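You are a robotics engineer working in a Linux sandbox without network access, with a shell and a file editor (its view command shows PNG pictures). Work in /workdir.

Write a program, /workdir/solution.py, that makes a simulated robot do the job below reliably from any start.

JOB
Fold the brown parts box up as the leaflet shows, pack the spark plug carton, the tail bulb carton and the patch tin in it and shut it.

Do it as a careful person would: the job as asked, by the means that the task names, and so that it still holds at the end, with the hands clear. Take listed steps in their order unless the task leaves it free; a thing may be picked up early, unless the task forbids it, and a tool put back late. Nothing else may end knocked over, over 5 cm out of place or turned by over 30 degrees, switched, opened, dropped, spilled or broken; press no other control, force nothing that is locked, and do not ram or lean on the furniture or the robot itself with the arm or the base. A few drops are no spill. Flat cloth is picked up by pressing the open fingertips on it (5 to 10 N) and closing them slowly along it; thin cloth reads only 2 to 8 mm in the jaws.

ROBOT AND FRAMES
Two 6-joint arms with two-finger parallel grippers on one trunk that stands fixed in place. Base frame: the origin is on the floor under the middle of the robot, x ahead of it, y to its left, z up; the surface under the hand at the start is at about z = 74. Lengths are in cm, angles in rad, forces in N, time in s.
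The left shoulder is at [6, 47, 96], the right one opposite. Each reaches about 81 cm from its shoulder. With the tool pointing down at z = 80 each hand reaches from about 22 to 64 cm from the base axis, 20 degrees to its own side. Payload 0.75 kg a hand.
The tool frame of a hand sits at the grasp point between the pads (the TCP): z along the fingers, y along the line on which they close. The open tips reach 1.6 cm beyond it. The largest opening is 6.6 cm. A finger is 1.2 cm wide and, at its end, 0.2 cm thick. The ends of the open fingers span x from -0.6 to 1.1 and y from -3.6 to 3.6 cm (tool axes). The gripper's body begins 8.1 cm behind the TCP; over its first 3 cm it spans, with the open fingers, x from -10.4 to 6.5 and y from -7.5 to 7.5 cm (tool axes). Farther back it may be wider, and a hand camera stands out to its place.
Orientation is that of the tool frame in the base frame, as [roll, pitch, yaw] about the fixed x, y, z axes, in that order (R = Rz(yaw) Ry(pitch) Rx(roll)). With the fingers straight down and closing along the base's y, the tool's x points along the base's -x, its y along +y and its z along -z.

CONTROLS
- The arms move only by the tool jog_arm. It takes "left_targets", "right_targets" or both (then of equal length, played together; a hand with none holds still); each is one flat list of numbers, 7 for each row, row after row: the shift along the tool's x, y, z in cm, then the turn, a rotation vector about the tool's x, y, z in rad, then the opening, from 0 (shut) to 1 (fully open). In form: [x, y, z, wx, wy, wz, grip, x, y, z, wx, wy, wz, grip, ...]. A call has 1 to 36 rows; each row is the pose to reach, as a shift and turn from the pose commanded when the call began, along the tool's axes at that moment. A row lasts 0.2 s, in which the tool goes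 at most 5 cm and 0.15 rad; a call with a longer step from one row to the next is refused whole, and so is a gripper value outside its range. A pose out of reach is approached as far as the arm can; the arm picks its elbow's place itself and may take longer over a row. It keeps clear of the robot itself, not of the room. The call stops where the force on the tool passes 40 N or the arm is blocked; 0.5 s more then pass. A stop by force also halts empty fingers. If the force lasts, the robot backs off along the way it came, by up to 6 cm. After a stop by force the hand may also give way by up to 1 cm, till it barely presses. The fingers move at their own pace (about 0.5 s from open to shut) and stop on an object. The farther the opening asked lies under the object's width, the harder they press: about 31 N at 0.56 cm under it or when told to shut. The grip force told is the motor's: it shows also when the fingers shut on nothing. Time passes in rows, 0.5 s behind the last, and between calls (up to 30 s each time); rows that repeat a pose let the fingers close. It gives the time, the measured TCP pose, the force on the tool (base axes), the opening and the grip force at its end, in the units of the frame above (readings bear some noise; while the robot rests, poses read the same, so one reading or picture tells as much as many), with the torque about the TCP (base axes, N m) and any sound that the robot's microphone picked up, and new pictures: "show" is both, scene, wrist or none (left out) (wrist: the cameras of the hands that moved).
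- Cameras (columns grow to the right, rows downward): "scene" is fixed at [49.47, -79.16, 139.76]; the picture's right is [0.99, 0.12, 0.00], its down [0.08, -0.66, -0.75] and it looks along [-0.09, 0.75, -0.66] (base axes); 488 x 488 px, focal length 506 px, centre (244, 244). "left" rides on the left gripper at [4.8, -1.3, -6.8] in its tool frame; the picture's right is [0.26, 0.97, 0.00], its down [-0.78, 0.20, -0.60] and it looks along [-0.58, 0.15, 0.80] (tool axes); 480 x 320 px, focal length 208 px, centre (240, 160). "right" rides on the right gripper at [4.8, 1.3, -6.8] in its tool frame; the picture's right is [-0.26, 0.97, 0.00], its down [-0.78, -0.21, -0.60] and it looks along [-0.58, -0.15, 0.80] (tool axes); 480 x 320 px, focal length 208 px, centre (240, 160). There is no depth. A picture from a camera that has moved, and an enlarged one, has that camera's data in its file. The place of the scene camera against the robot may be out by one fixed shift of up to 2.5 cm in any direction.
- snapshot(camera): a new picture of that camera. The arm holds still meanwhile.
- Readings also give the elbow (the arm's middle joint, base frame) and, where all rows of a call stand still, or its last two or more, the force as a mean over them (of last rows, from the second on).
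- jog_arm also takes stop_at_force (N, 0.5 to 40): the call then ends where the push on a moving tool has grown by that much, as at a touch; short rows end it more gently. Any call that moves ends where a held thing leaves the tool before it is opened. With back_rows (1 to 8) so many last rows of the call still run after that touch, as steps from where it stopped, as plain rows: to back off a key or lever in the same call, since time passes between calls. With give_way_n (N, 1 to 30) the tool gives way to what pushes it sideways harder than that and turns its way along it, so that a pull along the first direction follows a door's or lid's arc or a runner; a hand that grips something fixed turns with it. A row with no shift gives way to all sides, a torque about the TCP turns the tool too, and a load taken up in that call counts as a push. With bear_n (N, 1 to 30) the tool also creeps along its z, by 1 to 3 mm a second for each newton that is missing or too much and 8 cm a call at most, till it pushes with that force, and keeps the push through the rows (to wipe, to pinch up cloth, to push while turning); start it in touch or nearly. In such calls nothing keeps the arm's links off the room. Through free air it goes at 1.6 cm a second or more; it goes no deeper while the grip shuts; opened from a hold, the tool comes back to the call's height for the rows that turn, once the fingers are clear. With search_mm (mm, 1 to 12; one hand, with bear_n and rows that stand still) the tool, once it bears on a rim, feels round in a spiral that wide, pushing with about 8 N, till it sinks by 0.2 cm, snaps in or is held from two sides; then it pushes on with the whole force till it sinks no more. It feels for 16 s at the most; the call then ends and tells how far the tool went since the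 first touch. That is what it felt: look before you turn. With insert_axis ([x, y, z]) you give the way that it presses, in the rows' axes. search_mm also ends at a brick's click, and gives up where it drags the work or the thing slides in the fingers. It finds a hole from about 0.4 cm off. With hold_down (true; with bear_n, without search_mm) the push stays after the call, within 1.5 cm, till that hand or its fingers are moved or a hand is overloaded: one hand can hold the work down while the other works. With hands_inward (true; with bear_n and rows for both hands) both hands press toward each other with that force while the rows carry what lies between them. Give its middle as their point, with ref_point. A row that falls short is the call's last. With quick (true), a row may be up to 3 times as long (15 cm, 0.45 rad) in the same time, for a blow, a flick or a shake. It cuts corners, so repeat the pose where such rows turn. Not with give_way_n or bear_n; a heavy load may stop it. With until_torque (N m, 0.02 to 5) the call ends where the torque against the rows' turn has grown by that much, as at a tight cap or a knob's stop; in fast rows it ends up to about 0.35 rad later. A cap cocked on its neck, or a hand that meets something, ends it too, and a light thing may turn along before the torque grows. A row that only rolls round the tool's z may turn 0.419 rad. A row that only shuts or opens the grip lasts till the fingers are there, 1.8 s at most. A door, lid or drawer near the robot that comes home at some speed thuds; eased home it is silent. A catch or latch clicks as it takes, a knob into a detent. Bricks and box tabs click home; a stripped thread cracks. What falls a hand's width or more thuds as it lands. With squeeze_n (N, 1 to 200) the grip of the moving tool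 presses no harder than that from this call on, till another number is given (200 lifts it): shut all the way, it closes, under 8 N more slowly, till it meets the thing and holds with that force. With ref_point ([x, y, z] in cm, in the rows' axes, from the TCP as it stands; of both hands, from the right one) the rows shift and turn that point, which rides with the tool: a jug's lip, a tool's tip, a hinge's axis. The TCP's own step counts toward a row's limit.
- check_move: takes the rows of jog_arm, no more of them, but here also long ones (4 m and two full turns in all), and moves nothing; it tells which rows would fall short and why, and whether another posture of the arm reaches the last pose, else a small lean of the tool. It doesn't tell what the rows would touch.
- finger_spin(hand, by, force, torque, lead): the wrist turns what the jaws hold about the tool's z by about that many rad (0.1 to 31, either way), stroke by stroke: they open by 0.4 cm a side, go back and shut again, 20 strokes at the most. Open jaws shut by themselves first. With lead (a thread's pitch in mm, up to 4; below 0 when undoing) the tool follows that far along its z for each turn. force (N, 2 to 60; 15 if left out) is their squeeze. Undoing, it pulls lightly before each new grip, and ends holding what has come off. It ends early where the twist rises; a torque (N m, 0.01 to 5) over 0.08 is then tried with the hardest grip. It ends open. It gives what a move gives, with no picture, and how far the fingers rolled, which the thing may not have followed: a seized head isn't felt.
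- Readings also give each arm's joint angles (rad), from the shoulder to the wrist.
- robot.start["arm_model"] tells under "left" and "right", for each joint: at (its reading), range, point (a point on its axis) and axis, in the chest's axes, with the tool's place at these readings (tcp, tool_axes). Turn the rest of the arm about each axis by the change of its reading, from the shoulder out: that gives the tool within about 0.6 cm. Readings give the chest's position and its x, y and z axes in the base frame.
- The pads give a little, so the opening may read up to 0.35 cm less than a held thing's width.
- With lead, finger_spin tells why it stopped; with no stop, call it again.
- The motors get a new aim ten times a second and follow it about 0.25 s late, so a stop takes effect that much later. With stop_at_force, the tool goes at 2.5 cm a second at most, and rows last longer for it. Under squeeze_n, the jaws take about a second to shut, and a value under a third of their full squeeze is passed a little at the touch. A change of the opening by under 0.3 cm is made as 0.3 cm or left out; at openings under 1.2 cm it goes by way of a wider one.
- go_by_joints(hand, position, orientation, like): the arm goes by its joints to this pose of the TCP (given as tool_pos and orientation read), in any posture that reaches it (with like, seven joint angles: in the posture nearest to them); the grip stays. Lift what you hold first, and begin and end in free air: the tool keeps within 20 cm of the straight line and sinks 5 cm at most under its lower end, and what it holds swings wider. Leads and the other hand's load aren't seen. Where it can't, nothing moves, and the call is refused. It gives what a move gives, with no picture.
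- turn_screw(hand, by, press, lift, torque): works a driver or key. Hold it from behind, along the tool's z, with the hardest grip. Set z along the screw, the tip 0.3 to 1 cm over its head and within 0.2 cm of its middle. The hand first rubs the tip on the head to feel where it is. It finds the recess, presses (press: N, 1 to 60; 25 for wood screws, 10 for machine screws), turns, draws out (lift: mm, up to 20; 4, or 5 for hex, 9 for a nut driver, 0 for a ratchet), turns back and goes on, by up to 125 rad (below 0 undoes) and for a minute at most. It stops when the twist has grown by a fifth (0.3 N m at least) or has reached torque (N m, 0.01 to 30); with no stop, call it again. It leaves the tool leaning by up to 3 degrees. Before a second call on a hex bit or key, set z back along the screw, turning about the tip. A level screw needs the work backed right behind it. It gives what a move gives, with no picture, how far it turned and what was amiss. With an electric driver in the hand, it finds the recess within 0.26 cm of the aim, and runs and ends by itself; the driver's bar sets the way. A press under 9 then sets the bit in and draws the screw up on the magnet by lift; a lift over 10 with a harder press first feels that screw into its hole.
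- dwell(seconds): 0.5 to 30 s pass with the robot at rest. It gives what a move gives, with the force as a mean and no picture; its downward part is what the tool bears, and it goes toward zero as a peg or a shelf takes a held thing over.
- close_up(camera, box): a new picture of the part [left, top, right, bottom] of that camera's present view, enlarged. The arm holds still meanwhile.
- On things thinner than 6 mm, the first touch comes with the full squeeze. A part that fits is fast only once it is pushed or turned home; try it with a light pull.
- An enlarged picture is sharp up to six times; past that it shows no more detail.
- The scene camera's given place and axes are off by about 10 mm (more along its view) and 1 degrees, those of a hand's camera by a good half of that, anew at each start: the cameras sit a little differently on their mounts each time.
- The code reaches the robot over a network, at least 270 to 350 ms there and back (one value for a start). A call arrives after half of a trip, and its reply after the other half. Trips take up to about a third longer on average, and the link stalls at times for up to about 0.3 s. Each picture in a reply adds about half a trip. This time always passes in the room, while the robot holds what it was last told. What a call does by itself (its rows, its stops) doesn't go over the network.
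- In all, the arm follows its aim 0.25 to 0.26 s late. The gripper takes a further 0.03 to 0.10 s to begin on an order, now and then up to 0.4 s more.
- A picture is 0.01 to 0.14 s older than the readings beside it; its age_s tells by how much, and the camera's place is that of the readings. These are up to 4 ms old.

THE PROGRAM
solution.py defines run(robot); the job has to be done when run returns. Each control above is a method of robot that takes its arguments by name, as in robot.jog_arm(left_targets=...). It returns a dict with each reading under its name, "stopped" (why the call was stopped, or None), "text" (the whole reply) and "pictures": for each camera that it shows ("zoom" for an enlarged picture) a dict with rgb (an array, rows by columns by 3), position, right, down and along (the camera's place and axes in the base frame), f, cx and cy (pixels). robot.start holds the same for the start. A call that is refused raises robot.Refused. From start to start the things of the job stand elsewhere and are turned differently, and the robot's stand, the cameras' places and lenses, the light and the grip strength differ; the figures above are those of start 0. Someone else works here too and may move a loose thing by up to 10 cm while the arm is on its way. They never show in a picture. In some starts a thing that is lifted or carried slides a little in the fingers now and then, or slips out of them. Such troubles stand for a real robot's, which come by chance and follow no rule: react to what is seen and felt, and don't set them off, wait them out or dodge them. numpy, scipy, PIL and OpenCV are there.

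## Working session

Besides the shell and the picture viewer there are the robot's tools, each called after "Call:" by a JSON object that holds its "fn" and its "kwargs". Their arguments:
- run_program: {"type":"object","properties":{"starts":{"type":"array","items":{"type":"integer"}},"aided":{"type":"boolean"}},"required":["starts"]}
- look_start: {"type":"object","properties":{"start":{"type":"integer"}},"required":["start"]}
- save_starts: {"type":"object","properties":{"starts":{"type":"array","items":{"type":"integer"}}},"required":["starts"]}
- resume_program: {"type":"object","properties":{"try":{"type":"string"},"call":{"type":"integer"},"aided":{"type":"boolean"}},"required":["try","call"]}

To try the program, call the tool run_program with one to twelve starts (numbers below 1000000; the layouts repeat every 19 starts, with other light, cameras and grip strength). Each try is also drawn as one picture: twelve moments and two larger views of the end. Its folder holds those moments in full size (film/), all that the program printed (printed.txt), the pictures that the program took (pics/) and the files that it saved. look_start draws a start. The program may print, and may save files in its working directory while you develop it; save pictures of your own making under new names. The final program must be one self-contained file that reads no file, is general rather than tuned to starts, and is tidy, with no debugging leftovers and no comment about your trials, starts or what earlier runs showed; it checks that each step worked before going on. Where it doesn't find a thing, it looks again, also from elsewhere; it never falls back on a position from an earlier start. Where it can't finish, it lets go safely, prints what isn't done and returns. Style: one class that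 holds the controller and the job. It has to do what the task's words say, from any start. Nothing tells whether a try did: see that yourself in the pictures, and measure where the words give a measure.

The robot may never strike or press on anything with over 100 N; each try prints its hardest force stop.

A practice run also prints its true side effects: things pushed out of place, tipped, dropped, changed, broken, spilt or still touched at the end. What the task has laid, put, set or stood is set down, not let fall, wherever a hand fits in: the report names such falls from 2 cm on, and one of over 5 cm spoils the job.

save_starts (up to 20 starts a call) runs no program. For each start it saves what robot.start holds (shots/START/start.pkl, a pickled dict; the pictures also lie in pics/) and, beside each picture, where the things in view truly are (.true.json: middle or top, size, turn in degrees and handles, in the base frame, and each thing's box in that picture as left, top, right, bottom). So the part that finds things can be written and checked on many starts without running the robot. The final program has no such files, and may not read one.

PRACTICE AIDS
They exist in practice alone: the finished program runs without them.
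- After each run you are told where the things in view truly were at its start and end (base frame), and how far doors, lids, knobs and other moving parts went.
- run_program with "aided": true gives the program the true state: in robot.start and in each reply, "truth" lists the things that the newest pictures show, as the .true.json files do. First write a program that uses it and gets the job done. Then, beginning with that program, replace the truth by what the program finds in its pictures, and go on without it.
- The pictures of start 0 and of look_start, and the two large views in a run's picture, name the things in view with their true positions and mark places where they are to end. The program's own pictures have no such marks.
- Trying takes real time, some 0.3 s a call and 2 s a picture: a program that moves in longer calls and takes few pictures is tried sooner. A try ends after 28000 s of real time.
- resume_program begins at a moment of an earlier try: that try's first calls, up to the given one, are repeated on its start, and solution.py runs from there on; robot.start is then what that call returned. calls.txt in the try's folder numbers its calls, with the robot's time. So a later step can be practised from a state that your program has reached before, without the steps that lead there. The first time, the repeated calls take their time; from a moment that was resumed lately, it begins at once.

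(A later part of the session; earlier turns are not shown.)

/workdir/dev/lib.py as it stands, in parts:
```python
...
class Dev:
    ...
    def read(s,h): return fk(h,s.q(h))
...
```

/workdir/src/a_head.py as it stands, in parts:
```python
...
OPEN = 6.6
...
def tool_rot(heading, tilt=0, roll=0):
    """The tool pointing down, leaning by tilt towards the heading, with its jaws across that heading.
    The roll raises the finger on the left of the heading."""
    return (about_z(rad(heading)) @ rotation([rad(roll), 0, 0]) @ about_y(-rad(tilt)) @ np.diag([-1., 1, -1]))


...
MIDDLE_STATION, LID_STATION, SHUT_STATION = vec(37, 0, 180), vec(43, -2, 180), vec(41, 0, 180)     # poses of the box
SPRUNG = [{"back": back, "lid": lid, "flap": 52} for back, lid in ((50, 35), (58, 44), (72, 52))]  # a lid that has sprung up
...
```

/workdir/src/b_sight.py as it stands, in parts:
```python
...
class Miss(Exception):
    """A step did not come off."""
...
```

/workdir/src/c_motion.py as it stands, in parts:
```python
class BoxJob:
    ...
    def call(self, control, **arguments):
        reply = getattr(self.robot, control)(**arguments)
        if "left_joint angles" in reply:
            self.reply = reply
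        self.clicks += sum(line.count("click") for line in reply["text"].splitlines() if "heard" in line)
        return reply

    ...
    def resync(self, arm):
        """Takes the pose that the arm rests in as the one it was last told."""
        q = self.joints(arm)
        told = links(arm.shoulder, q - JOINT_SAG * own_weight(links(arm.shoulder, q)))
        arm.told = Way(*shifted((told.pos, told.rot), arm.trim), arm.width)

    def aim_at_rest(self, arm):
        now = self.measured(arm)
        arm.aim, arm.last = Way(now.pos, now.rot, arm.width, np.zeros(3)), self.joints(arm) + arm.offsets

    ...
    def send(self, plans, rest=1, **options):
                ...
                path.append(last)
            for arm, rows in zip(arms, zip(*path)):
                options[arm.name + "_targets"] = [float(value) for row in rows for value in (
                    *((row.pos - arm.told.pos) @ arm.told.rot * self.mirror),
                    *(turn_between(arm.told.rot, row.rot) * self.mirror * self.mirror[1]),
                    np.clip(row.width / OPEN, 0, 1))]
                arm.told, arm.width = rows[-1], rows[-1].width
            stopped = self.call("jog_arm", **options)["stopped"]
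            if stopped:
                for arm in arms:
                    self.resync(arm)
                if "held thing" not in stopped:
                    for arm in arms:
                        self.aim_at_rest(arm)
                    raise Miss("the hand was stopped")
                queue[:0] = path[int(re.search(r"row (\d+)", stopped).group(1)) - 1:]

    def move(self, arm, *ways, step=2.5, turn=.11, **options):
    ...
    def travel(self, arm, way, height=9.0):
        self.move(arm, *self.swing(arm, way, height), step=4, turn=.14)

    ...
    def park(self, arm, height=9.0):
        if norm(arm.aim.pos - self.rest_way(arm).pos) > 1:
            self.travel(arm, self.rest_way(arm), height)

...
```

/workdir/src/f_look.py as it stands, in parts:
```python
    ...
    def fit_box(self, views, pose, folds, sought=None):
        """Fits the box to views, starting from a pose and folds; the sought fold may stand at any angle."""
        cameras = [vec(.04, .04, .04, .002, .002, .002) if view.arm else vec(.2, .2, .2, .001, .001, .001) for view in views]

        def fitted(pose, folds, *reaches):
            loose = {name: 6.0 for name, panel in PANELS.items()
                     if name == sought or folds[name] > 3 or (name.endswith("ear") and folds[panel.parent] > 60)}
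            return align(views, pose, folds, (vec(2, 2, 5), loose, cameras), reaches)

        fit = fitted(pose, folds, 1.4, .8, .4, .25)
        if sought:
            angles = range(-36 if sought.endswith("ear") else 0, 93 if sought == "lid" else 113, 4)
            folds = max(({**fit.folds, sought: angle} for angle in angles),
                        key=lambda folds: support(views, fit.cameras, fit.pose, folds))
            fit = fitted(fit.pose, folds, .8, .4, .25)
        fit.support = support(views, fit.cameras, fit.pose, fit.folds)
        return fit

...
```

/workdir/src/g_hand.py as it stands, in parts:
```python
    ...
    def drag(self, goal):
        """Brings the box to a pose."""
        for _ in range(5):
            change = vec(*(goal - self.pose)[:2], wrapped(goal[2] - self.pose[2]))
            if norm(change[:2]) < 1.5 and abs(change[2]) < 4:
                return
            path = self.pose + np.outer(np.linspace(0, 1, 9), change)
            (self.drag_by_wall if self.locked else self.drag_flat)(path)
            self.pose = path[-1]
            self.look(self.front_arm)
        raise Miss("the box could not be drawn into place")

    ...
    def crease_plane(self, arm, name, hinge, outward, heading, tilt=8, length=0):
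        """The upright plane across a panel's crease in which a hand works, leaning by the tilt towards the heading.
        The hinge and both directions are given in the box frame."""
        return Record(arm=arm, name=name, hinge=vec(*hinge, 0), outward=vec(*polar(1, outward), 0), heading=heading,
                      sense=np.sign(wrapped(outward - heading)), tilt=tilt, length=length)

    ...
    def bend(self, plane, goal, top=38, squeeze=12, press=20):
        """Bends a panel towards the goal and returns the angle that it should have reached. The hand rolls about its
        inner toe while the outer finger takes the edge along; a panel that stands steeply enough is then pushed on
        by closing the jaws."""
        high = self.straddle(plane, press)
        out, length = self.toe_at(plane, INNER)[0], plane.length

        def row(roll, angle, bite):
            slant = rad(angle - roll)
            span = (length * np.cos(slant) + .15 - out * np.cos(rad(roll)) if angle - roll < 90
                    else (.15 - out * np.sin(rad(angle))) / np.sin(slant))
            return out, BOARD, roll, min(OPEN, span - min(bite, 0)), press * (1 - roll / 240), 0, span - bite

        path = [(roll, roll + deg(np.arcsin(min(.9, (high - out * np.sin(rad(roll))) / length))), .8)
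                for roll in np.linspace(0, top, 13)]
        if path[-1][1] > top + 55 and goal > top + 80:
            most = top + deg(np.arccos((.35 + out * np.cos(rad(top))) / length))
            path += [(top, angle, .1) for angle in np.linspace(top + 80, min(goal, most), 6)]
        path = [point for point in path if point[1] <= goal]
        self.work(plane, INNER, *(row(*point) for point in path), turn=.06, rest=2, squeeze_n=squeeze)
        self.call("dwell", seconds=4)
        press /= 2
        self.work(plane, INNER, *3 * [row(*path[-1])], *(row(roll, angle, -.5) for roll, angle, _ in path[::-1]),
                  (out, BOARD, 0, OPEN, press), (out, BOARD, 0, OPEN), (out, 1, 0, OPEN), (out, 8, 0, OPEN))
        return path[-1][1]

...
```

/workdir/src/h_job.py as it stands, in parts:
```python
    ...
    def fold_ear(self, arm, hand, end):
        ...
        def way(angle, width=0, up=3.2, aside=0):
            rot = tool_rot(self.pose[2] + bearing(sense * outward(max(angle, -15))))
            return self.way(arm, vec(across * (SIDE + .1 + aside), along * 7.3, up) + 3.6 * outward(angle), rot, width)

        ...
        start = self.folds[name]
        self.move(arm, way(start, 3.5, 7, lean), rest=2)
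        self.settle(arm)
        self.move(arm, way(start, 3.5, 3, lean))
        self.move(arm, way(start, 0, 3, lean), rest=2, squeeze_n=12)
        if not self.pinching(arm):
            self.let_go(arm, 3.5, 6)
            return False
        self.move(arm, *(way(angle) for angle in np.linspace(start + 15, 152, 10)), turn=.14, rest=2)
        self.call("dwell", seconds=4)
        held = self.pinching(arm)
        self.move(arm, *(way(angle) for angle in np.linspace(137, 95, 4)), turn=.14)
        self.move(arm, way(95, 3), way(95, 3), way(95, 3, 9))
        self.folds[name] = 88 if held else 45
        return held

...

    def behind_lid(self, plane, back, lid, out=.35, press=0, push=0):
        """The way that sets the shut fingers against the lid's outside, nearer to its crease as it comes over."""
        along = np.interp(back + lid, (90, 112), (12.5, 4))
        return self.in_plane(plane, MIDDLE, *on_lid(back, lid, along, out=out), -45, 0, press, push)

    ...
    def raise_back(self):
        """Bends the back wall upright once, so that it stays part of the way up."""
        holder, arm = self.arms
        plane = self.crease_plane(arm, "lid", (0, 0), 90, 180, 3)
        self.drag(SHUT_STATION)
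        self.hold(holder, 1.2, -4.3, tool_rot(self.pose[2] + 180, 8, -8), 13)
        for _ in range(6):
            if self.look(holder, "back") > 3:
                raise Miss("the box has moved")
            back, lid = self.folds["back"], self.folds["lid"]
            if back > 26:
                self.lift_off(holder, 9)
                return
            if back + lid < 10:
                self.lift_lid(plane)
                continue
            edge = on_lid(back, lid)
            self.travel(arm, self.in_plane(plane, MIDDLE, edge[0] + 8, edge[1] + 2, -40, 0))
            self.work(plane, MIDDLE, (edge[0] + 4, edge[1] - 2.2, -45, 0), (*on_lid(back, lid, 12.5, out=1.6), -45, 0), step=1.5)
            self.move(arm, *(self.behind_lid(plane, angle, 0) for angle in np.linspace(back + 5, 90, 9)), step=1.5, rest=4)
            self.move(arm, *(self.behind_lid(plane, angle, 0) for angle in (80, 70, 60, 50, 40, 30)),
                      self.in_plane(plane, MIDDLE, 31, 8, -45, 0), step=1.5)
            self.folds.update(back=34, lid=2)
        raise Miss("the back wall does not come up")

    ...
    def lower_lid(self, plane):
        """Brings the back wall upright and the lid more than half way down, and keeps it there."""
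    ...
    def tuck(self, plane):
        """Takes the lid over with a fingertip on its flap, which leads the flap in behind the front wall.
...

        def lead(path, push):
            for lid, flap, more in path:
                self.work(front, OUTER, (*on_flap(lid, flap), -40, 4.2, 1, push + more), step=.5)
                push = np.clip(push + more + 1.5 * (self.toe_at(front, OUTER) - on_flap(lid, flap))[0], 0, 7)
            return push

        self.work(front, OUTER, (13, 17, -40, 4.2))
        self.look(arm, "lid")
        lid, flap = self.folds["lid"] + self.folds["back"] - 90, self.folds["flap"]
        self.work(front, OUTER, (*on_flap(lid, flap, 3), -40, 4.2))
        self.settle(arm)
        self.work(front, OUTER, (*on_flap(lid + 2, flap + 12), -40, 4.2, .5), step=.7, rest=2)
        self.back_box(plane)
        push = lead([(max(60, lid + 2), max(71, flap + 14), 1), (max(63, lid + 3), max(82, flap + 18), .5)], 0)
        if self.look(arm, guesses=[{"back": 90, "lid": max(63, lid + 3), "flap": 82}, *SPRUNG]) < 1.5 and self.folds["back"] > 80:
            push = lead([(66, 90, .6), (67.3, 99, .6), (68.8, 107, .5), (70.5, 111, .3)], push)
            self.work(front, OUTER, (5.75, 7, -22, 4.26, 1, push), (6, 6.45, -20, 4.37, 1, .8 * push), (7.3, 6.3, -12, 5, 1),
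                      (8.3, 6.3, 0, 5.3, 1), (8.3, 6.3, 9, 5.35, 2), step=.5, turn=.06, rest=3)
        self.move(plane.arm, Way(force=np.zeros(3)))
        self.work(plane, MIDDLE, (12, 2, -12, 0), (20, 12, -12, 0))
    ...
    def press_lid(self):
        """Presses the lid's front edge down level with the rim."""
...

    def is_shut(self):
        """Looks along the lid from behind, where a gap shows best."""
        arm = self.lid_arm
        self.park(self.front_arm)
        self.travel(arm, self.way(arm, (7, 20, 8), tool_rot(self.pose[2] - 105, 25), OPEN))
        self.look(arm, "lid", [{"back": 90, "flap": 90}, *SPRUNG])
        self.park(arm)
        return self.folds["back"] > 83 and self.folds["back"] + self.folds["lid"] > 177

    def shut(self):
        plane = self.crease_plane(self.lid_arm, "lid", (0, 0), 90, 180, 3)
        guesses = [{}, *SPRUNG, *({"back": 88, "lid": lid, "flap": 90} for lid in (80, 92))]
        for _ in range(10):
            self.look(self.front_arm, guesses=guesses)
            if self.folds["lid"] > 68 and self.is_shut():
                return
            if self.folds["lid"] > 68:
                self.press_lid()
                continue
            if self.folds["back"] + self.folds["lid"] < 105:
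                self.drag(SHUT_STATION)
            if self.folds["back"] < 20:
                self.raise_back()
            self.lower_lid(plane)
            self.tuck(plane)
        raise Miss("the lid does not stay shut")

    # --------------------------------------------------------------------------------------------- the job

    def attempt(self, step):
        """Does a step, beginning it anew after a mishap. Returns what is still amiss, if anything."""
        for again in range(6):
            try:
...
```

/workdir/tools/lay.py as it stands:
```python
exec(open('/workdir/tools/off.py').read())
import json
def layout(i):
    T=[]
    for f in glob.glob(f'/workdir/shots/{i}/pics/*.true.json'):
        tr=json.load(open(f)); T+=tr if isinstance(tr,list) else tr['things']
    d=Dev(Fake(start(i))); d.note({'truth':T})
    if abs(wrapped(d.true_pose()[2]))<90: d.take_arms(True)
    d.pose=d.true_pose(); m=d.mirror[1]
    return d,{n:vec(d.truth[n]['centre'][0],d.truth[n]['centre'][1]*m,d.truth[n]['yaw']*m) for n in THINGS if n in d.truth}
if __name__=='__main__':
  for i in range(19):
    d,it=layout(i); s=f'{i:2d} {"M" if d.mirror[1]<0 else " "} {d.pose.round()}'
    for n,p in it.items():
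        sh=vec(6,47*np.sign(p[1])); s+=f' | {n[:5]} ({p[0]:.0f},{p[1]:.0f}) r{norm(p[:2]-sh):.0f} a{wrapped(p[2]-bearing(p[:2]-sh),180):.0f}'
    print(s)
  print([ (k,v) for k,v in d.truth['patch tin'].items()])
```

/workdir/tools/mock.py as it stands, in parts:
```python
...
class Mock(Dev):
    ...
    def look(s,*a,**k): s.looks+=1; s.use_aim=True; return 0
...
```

View /tmp/o3.png

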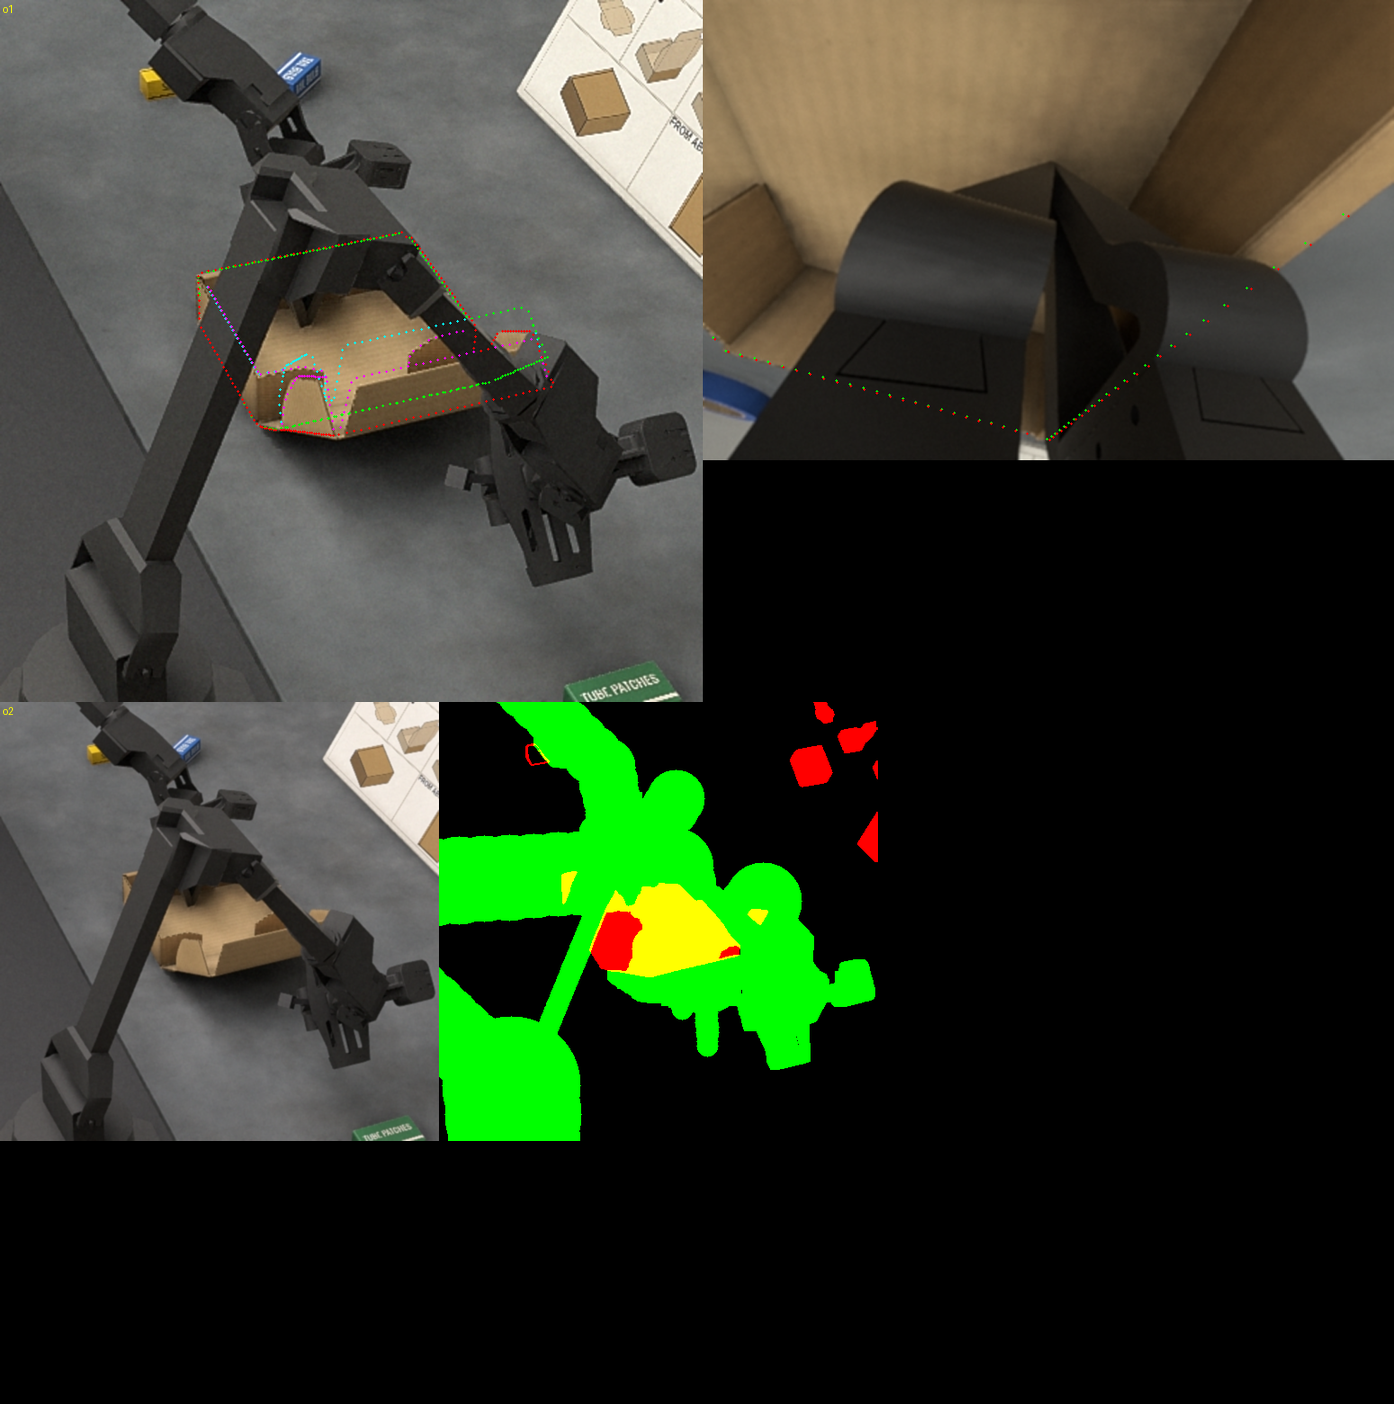

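```bash
cd /workdir; python3 - <<'EOF'
p='src/f_look.py'; s=open(p).read()
s=s.replace("""            angles = range(-36 if sought.endswith("ear") else 0, 93 if sought == "lid" else 113, 4)
""","""            angles = (np.arange(0, 93, 1.5) if sought in ("front", "back", "lid")
                      else range(-36 if sought.endswith("ear") else 0, 113, 4))
""")
open(p,'w').write(s)
p='src/h_job.py'; s=open(p).read()
s=s.replace('''    def behind_lid(self, plane''','''    def look_at_lid(self, sought, guesses=({},), behind=38):
        """Looks at the back wall and the lid from behind the box, where their angles show best."""
        arm = self.lid_arm
        self.travel(arm, self.way(arm, (7, behind, 8), tool_rot(self.pose[2] - 105, 25), OPEN))
        return self.look(arm, sought, guesses)

    def behind_lid(self, plane''')
s=s.replace("""            if self.look(holder, "back") > 3:""","""            if self.look_at_lid("back") > 3:""")
a=s.index("    def is_shut(self):"); b=s.index("    # --------------------------------------------------------------------------------------------- the job")
s=s[:a]+'''    def shut(self):
        plane = self.crease_plane(self.lid_arm, "lid", (0, 0), 90, 180, 3)
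        guesses = [{}, {"back": 30, "lid": 0, "flap": 52}, *SPRUNG, *({"back": 88, "lid": lid, "flap": 90} for lid in (80, 92))]
        for _ in range(10):
            self.park(self.front_arm)
            self.look_at_lid("back", guesses)
            if self.folds["back"] + self.folds["lid"] > 155:
                self.look_at_lid("lid", guesses, behind=20)
                self.park(self.lid_arm)
                if self.folds["back"] > 83 and self.folds["back"] + self.folds["lid"] > 177:
                    return
            if self.folds["back"] + self.folds["lid"] > 155:
                self.press_lid()
                continue
            if self.folds["back"] + self.folds["lid"] < 105:
                self.drag(SHUT_STATION)
            if self.folds["back"] < 20:
                self.raise_back()
            self.lower_lid(plane)
            self.tuck(plane)
        raise Miss("the lid does not stay shut")

'''+s[b:]
s=s.replace('''        self.look(arm, "lid")
        lid, flap = self.folds["lid"] + self.folds["back"] - 90, self.folds["flap"]
''','''        self.look(arm, "lid")
        lid, flap = self.folds["lid"] + self.folds["back"] - 90, self.folds["flap"]
        if lid < 28:
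            raise Miss("the lid has not come over")
''')
open(p,'w').write(s)
EOF
cat tools/mock.py; cat tools/mk.sh; cat dev/x2.py
```

```text
_n=__name__; __name__='x'
exec(open('/workdir/tools/lay.py').read())
class MockRobot:
    class Refused(Exception): pass
    def __init__(s,st):
        s.start=st; s.r={k:v for k,v in st.items() if k!='pictures'}; s.warn=[]; s.where=''; s.cmd={}; s.t=0
        for h in('left','right'):
            now=links(s.sh(h),s.q(h)); s.cmd[h]=(now.pos,now.rot)
    def sh(s,h): return vec(6,47 if h=='left' else -47,96)
    def sg(s,h): return vec(-1,1,1,-1,1,-1) if h=='left' else np.ones(6)
    def q(s,h): return vec(*s.r[h+'_joint angles'])[[0,1,3,4,5,6]]*s.sg(h)
    def jog_arm(s,**k):
        s.r=dict(s.r)
        for h in s.cmd:
            if h+'_targets' not in k: continue
            rows=np.array(k[h+'_targets']).reshape(-1,7); p,R=s.cmd[h]; q0=s.q(h); assert len(rows)<=36
            for r in rows:
                P,Q=p+R@r[:3],R@rotation(r[3:6]); q=posture(s.sh(h),P,Q)
                if q is None: s.warn.append((s.where,h,'unreach',P.round())); continue
                if abs(q-q0).max()>.4 or q[4]<.22 or q[2]<.7 or q[1]>1.15: s.warn.append((s.where,h,P.round(),q.round(2),round(abs(q-q0).max(),2)))
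                q0=q
            s.cmd[h]=(P,Q); q=(q0+JOINT_SAG*own_weight(links(s.sh(h),q0)))*s.sg(h); s.r[h+'_joint angles']=[q[0],q[1],0,*q[2:]]; s.r[h+'_width']=r[6]*6.6; s.r[h+'_force']=[0,0,20]; s.r[h+'_ft_torque']=[0,0,0]
        s.t+=len(rows)*.2+.9; s.r.update(text='',stopped=None,clock=s.t); return s.r
    def dwell(s,seconds): s.t+=seconds; return s.r
class Mock(Dev):
    verbose=False; inhand=.25
    def say(s,*a): pass
    def save(s,n): pass
    def zoom(s,*a,**k): pass
    def look(s,*a,**k): s.looks+=1; s.use_aim=True; return 0
    def press_wall(s): super().press_wall(); s.clicks=2
    def lift_lid(s,p): super().lift_lid(p); s.folds['back']=15
    def tuck(s,p): super().tuck(p); s.folds["lid"]=84
    def press_lid(s): super().press_lid(); s.folds['lid']=90
    looks=0
    def raise_front(s,p): super().raise_front(p); s.folds['front']=35
    def hand_view(s,a): return None
    def scene_view(s,*a): return None
    def spot(s,name,*a,**k): return s.mockplaces[name]
    def settle(s,a): pass
    def opening(s,a): return max(s.inhand,s.reply[a.name+'_width'])
    def bend(s,plane,*a,**k): r=super().bend(plane,*a,**k); s.folds[plane.name]=.62*r-4; s.carried_log.append((plane.name,round(r))); return r
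    def carry(s,name,*a,**k):
        s.inhand=THINGS[name].size[1]; s.use_aim=True; r=BoxJob.carry(s,name,*a,**k); s.inhand=.25; s.mockplaces[name]=s.places[name]; s.carried_log.append((name[:5],r,None if s.places[name] is None else s.places[name].round())); return r
    def toe_at(s,plane,toe):
        v=super().toe_at(plane,toe); return vec(v[0],max(v[1],-.08))
    def measured(s,a): return Record(**{**vars(super().measured(a)),**(dict(pos=a.aim.pos,rot=a.aim.rot) if hasattr(a,'aim') and s.use_aim else {})})
    use_aim=False
def mock(i,names,cls=Mock):
    d0,it=layout(i); rb=MockRobot(start(i)); d=cls(rb); d.carried_log=[]
    d.move_both([d.swing(a,d.rest_way(a),9) for a in d.arms],step=4,turn=.14)
    if d0.mirror[1]<0: d.take_arms(True)
    d.pose=d0.pose; d.mockplaces=dict(it); d.places=dict(it)
    for n in names.split():
        rb.where=n
        if not d.steps(n): break
    seen=set(); w=[x for x in rb.warn if x[:2] not in seen and not seen.add(x[:2])]
    print(i,'t=%.0f'%rb.t,'calls',d.n,'looks',d.looks,len(rb.warn),w,d.carried_log if '-c' in sys.argv else '')
if _n=='__main__':
    for i in eval(sys.argv[1]): mock(i,sys.argv[2])
#!/bin/bash
# mk.sh [experiment]: build solution.py from src/, with the practice harness if an experiment is named
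cd /workdir; cat src/*.py > solution.py
if [ -n "$1" ]; then cat dev/h.py dev/$1.py >> solution.py; fi
python3 -c "import ast;ast.parse(open('solution.py').read())"
def run(robot):
    d=Dev(robot)
    if d.steps('calibrate clear_table fold_sides fold_ears fold_front fold_lid_flaps raise_back pack shut'): d.finish()
```

```bash
cd /workdir; tools/mk.sh x2; cd /tmp && python3 /workdir/tools/mock.py 'range(19)' 'clear_table fold_sides fold_ears fold_front fold_lid_flaps raise_back pack shut' | sed -E 's/[0-9]+ [a-z_]+; //g' | cut -c1-200; cd /workdir; for r in 084_start36 084_start25 084_start32; do echo $r; grep -n -B9 -A2 -E 'WITHDRAW|force on the tool' runs/$r/log.txt | grep -vE 'File|Traceback' | sed -E 's/^[0-9]+[-:] *//; s/ +/ /g; s/(nfe|nbe|ffe|fbe)=[-0-9\/?]+ ?//g; s/\[ /[/g; s/ \]/]/g' | cut -c1-150 | head -13; done
```

```text
0 t=1110 calls 370 looks 51 0 [] 
1 t=1108 calls 369 looks 51 0 [] 
2 t=1119 calls 372 looks 51 0 [] 
3 t=1139 calls 380 looks 51 0 [] 
4 t=1135 calls 380 looks 51 0 [] 
5 t=1116 calls 372 looks 51 2 [('', 'right', array([ 29.,  -1., 105.]), array([1.11, 0.66, 0.63, 0.  , 1.88, 1.11]), np.float64(0.0))] 
6 t=1139 calls 380 looks 51 0 [] 
7 t=1122 calls 373 looks 51 0 [] 
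8 t=1109 calls 370 looks 51 0 [] 
9 t=1116 calls 372 looks 51 0 [] 
10 t=1140 calls 383 looks 51 0 [] 
11 t=1070 calls 353 looks 50 0 [] 
12 t=1136 calls 381 looks 51 0 [] 
13 t=1098 calls 364 looks 51 0 [] 
14 t=1137 calls 381 looks 51 0 [] 
15 t=1135 calls 381 looks 51 0 [] 
16 t=1139 calls 380 looks 51 0 [] 
17 t=1137 calls 380 looks 51 0 [] 
18 t=1120 calls 372 looks 51 0 [] 
084_start36
85 carry spark plug carton True [54. 47. 180.] true ([53.8, 47.1, 75.2], -180.0, 0)
85 done clear_table box(39.6,4.1,200)t0
85 saved clear_table
85 == fold_sides t=187
100 look () moved 5.5 pose [41.9 5.9 192.4] err [0.39 -0.27 -0.55] share 0.97 [-74, 119, 119] 
112 look () moved 3.5 pose [42.9 6.9 188.] err [0.4 -0.32 0.04] share 0.98 [123] 
126 look () moved 3.0 pose [43.2 7. 186.8] err [0.36 -0.32 -0.17] share 0.98 [121] 
140 look () moved 2.7 pose [43.3 6.8 186.1] err [0.33 -0.36 0.05] share 0.99 [120] 
154 look () moved 2.2 pose [43.6 6.9 184.9] err [0.32 -0.33 -0.08] share 0.98 [122] 
154 WITHDRAW box(43.3,7.2,185)t0
084_start25
256 look ('far side',) moved 0.1 pose [39.4 10.6 180.2] err [0.67 -0.54 -0.82] share 0.98 [139, 122, 108] ns=86/85 fs=4/5
257 l [2.23 1.59 -2.6 6.6] in [-0.99 1.75] out [5.6 1.45] w 6.6 sh 0.5 F [3 -3 1] ns=85 fs=5 box(38.7,11.1,181)t0
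258 l [2.23 0.15 -2.6 6.6 20.] in [-1.01 0.27] out [5.58 -0.01] w 6.6 sh 1.1 F [-2 1 19] ns=85 fs=5 box(38.7,11.1,181)t0
259 l [2.23 0.15 -2.1 6.6 20.] in [-1.1 0.21] out [5.49 -0.05] w 6.6 sh 0.6 F [-2 2 18] ns=85 fs=5 box(38.6,11.1,181)t0
260 l [2.23 0.15 -1.6 6.6 20.] in [-1.11 0.18] out [5.48 -0.08] w 6.6 sh 0.1 F [-6 3 19] ns=85 fs=5 box(38.6,11.1,181)t0
261 l [2.23 0.15 -2.4 6.6 20.] in [-1.07 0.21] out [5.49 -0.05] w 6.56 sh 0.5 F [-3 2 19] ns=85 fs=5 box(38.6,11.1,181)t0
262 l [2.33 0.15 -2.4 5.9 20.] in [-0.68 0.16] out [5.33 -0.11] w 6.02 sh 0.4 F [-3 2 21] ns=85 fs=5 box(38.9,11.2,181)t0
263 STOPPED stopped in row 15 (left hand): the held thing left the tool; the comma [[1.1, -0.5, 0.2], [0.7, 0.6, 0.4]]
264 l [-0.68 0.3 38. 5.72 16.83 0. 4.92] in [-0.28 0.21] out [3.56 3.18] w 4.86 sh 0.5 F [-7 3 16] ns=85 fs=18 box(38.3,11.2,182)t0
266 STOPPED stopped in row 11 (left hand): the force on the tool passed its limit [[-0.1, 0.2, -0.6], [0.1, 0.7, 0.3]]
266 WITHDRAW ns=85 fs=18 box(38.0,11.3,182)t0
084_start32
514 r [1.35 0.15 -2.6 6.6 20.] in [-1.85 0.29] out [4.66 0.02] w 6.52 sh 0.5 F [1 1 23] nw=92 box(43.3,-2.2,180)t0
515 r [1.45 0.15 -2.6 5.9 20.] in [-1.45 0.12] out [4.48 -0.17] w 5.94 sh 0.9 F [2 2 20] nw=92 box(43.4,-2.2,180)t0
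516 r [-1.45 0.3 38. 5.5 16.83 0. 4.7] in [-1.12 0.16] out [2.42 2.88] w 4.46 sh 0.3 F [-3 -1 15] nw=92 fw=17 box(43.3,-2.2,180)t0
518 r [-1.45 8. 0. 6.6] in [-1.24 8.1] out [5.31 8.12] w 6.55 sh 0.8 F [0 1 -3] nw=92 fw=17 box(43.1,-2.2,179)t0
521 look ('far wing',) moved 0.3 pose [43.2 -2.1 179.3] err [0.13 0.06 0.31] share 0.99 [166] front=92/90 top=93/80 inner=90/99 ns=88/89 nw=93/92 fs=9
522 r [1.36 2.34 -2.6 6.6] in [-1.89 2.3] out [4.66 1.99] w 6.55 sh 0.5 F [0 0 1] nw=92 fw=17 box(43.1,-2.2,179)t0
524 r [1.36 0.15 -2.6 6.6 20.] in [-1.94 0.11] out [4.57 -0.17] w 6.52 sh 0.8 F [1 0 23] nw=92 fw=17 box(43.1,-2.2,179)t0
525 r [-1.94 0.3 0. 5.7 20.] in [-1.85 0.1] out [4.05 0.13] w 5.9 sh -0.0 F [-3 -2 21] nw=92 fw=19 box(43.2,-2.2,179)t0
526 r [-1.85 0.3 38. 5.22 16.83 0. 4.42] in [-1.61 0.2] out [1.93 2.92] w 4.46 sh 0.4 F [-6 -2 14] nw=92 fw=69 box(43.1,-2.2,178)t0
527 STOPPED stopped (right hand): the force on the tool passed its limit at 40 N ( [[-0.1, -0.1, 0.3], [-2.6, -1.5, 6.7]]
528 r [-1.85 8. 0. 6.6] in [-0.84 10.13] out [5.74 10.44] w 6.59 sh 0.8 F [0 0 -2] nw=92 fw=33 box(42.7,-1.9,176)t0
531 look ('far wing',) moved 1.1 pose [42.7 -1.8 176.4] err [0.05 0.07 0.39] share 1.00 [163] front=92/90 top=93/80 inner=90/99 ns=87/89 nw=93/92 fs=9
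```

```bash
cd /workdir; grep -n "dwell" src/*.py; python3 - <<'EOF'
p='src/g_hand.py'; s=open(p).read()
s=s.replace('''turn=.06, rest=2, squeeze_n=squeeze)
        self.call("dwell", seconds=4)
''','''turn=.06, rest=22, squeeze_n=squeeze)
''')
s=s.replace('''        """Brings the box to a pose."""
        for _ in range(5):''','''        """Brings the box to a pose."""
        for _ in range(8):''')
open(p,'w').write(s)
p='src/h_job.py'; s=open(p).read()
s=s.replace('''turn=.14, rest=2)
        self.call("dwell", seconds=4)
''','''turn=.14, rest=22)
''')
open(p,'w').write(s)
p='src/c_motion.py'; s=open(p).read()
s=s.replace('''            if stopped:
                for arm in arms:
                    self.resync(arm)
                if "held thing" not in stopped:
                    for arm in arms:
                        self.aim_at_rest(arm)
                    raise Miss("the hand was stopped")
''','''            if stopped:
                halted = [arm for arm in self.arms if arm.name + "_targets" in options or arm.name + " hand" in stopped]
                for arm in halted:
                    self.resync(arm)
                if "held thing" not in stopped:
                    for arm in halted:
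                        self.aim_at_rest(arm)
                    raise Miss("the hand was stopped")
''')
open(p,'w').write(s)
EOF
grep -n "dwell" src/*.py; cat src/e_setup.py; grep -h -c "held thing" runs/084_*/log.txt | tr '\n' ' '
```

```text
src/g_hand.py:143:        self.call("dwell", seconds=4)
src/h_job.py:36:        self.call("dwell", seconds=4)
    # --------------------------------------------------------------------------------------- calibration

    def find_blank(self):
        """Finds the flat blank in the scene picture and assigns the arms to its ends."""
        for attempt in range(3):
            self.move_both([self.swing(arm, self.rest_way(arm, 6 * attempt), 9) for arm in self.arms], step=4, turn=.14)
            self.pose = search([self.scene_view()], vec(43, 5, 180), self.folds, 24, 180)
            seen = self.sighting(self.scene_view(self.from_box(0, 6, 0)))
            if seen.good:
                break
        else:
            raise Miss("the flat box was not found")
        if abs(wrapped(self.pose[2])) < 90:
            self.pose = vec(self.pose[0], -self.pose[1], 180 - self.pose[2])
            self.take_arms(mirrored=True)
        self.pose[2] %= 360

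    def sweep_ways(self, arm):
        """Varied poses from which the hand's camera sees the flat blank."""
        middle = self.from_box(0, 4 - 9 * arm.side, 0) - arm.shoulder
        for turn, distance, height, spin, tilt, roll in SWEEP:
            heading = bearing(middle) + turn * arm.side
            rot = tool_rot(heading + spin * arm.side, tilt, roll * arm.side)
            for reach in min(norm(middle[:2]), 56) + distance - np.arange(0, 20, 2):
                pos = vec(*(arm.shoulder[:2] + polar(reach, heading)), TABLE + height)
                q = posture(arm.shoulder, pos, rot)
                if q is not None and q[2] > .9 and q[4] > .35 and pos[0] < 52:
                    yield Way(pos, rot, OPEN)
                    break

    def sighting(self, view):
        """Where a view's camera stands against the flat blank, and the weights of that finding."""
        pose = search([view], self.pose, self.folds, 7.5, 9)
        fit = align([view], pose, self.folds, (np.full(3, 1e-3), {}, [vec(3, 3, 3, .15, .15, .15)]),
                    (2, 1.2, .7, .4, .2, .2))
        doubt = np.linalg.inv(fit.information)[3:, 3:] + np.diag(vec(.06, .06, .06, .002, .002, .002) ** 2)
        return Record(view=view, pose=pose, camera=fit.cameras[0], good=fit.share > .75 and fit.matched > 30,
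                      weights=np.linalg.cholesky(np.linalg.inv(doubt)).T)

    def fingertip_misses(self, views):
        """A function of an arm's errors: by how many pixels its open fingertips miss their outline in its views."""
        view, arm = views[0], views[0].arm
        brightest = np.max([other.balanced.max(2) for other in views], 0)
        dark = np.argwhere(brightest < .5 * np.median(brightest))[:, ::-1]

        def finger(side, errors):
            now = links(arm.shoulder, view.joints + errors[:6])
            points = np.array([(-.15, 3.3, TIP[2]), (.85, 3.3, TIP[2]), (.35, 4, -1)]) * (1, side, 1)
            return project(view, self.camera_of(view, errors), now.pos + points @ now.rot.T)[0]

        tips = []
        for side in (-1, 1):
            *corners, root = finger(side, np.zeros(12))
            tip = np.mean(corners, 0)
            ways = np.array([polar(1, bearing(tip - root) + angle) for angle in (-40, -20, 0, 20, 40)])
            near = dark[norm(dark - tip, axis=1) < 45]
            if len(near) > 100:
                tips.append((side, ways, (near @ ways.T).max(0) + .7))
        return lambda errors: [(finger(side, errors)[:2] @ ways.T).max(0) - outline for side, ways, outline in tips]

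    def fit_errors(self, sightings):
        """Fits the blank's pose and the errors of the joints and the cameras to the sightings."""
        hand = np.r_[np.full(6, .045), .4, .4, .5, .008, .008, .008]
        spread = np.r_[5, 5, 8, 1.5, 1.5, 1.5, .015, .015, .015, hand, hand]
        share = {None: slice(3, 9), self.front_arm.name: slice(9, 21), self.lid_arm.name: slice(21, 33)}
        fingers = {arm.name: self.fingertip_misses([seen.view for seen in sightings if seen.view.arm is arm])
                   for arm in self.arms}

        def misses(values):
            pose = self.pose + values[:3]
            result = [miss / 3 for name, tips in fingers.items() for miss in tips(values[share[name]])]
            for seen in sightings:
                place, axes = self.camera_of(seen.view, values[share[seen.view.arm and seen.view.arm.name]])
                turn = about_z(rad(seen.pose[2] - pose[2]))
                place = turn @ (place - vec(*pose[:2], 0)) + vec(*seen.pose[:2], 0)
                spin = turn_between(np.eye(3), turn @ axes @ seen.camera[1].T)
                result.append(seen.weights @ np.r_[place - seen.camera[0], spin] / 2)
            return np.concatenate(result)

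        values = estimate(misses, spread, weight=4, rounds=12)[0]
        self.pose, self.scene_error = self.pose + values[:3], values[share[None]]
        for arm in self.arms:
            arm.offsets, arm.eye = values[share[arm.name]].reshape(2, 6)
            self.aim_at_rest(arm)

    def calibrate(self):
        """Looks at the flat blank from many poses, to learn where the hands and the cameras truly are."""
        self.find_blank()
        self.look()
        sightings = [self.sighting(self.scene_view(self.from_box(0, 6, 0)))]
        for arm in self.arms:
            for attempt in range(2):
                for way in self.sweep_ways(arm):
                    self.travel(arm, way._replace(pos=way.pos + 4 * attempt * UP))
                    sightings.append(self.sighting(self.hand_view(arm)))
                if sum(seen.good for seen in sightings if seen.view.arm is arm) > 3:
                    break
            else:
                raise Miss("a hand's camera does not make out the flat box")
            self.park(arm)
        if self.look() > .5:
            raise Miss("the box was moved while it was being measured")
        self.fit_errors([seen for seen in sightings if seen.good])

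11 9 9 12 10 36 11 8 9 8 9 8 
```

```bash
cd /workdir; tools/mk.sh x2; cd /tmp && python3 /workdir/tools/mock.py '[0,2,9]' 'clear_table fold_sides fold_ears fold_front fold_lid_flaps raise_back pack shut' | sed -E 's/[0-9]+ [a-z_]+; //g' | cut -c1-200
```

```text
0 t=1119 calls 359 looks 51 0 [] 
2 t=1128 calls 361 looks 51 0 [] 
9 t=1125 calls 361 looks 51 0 [] 
```

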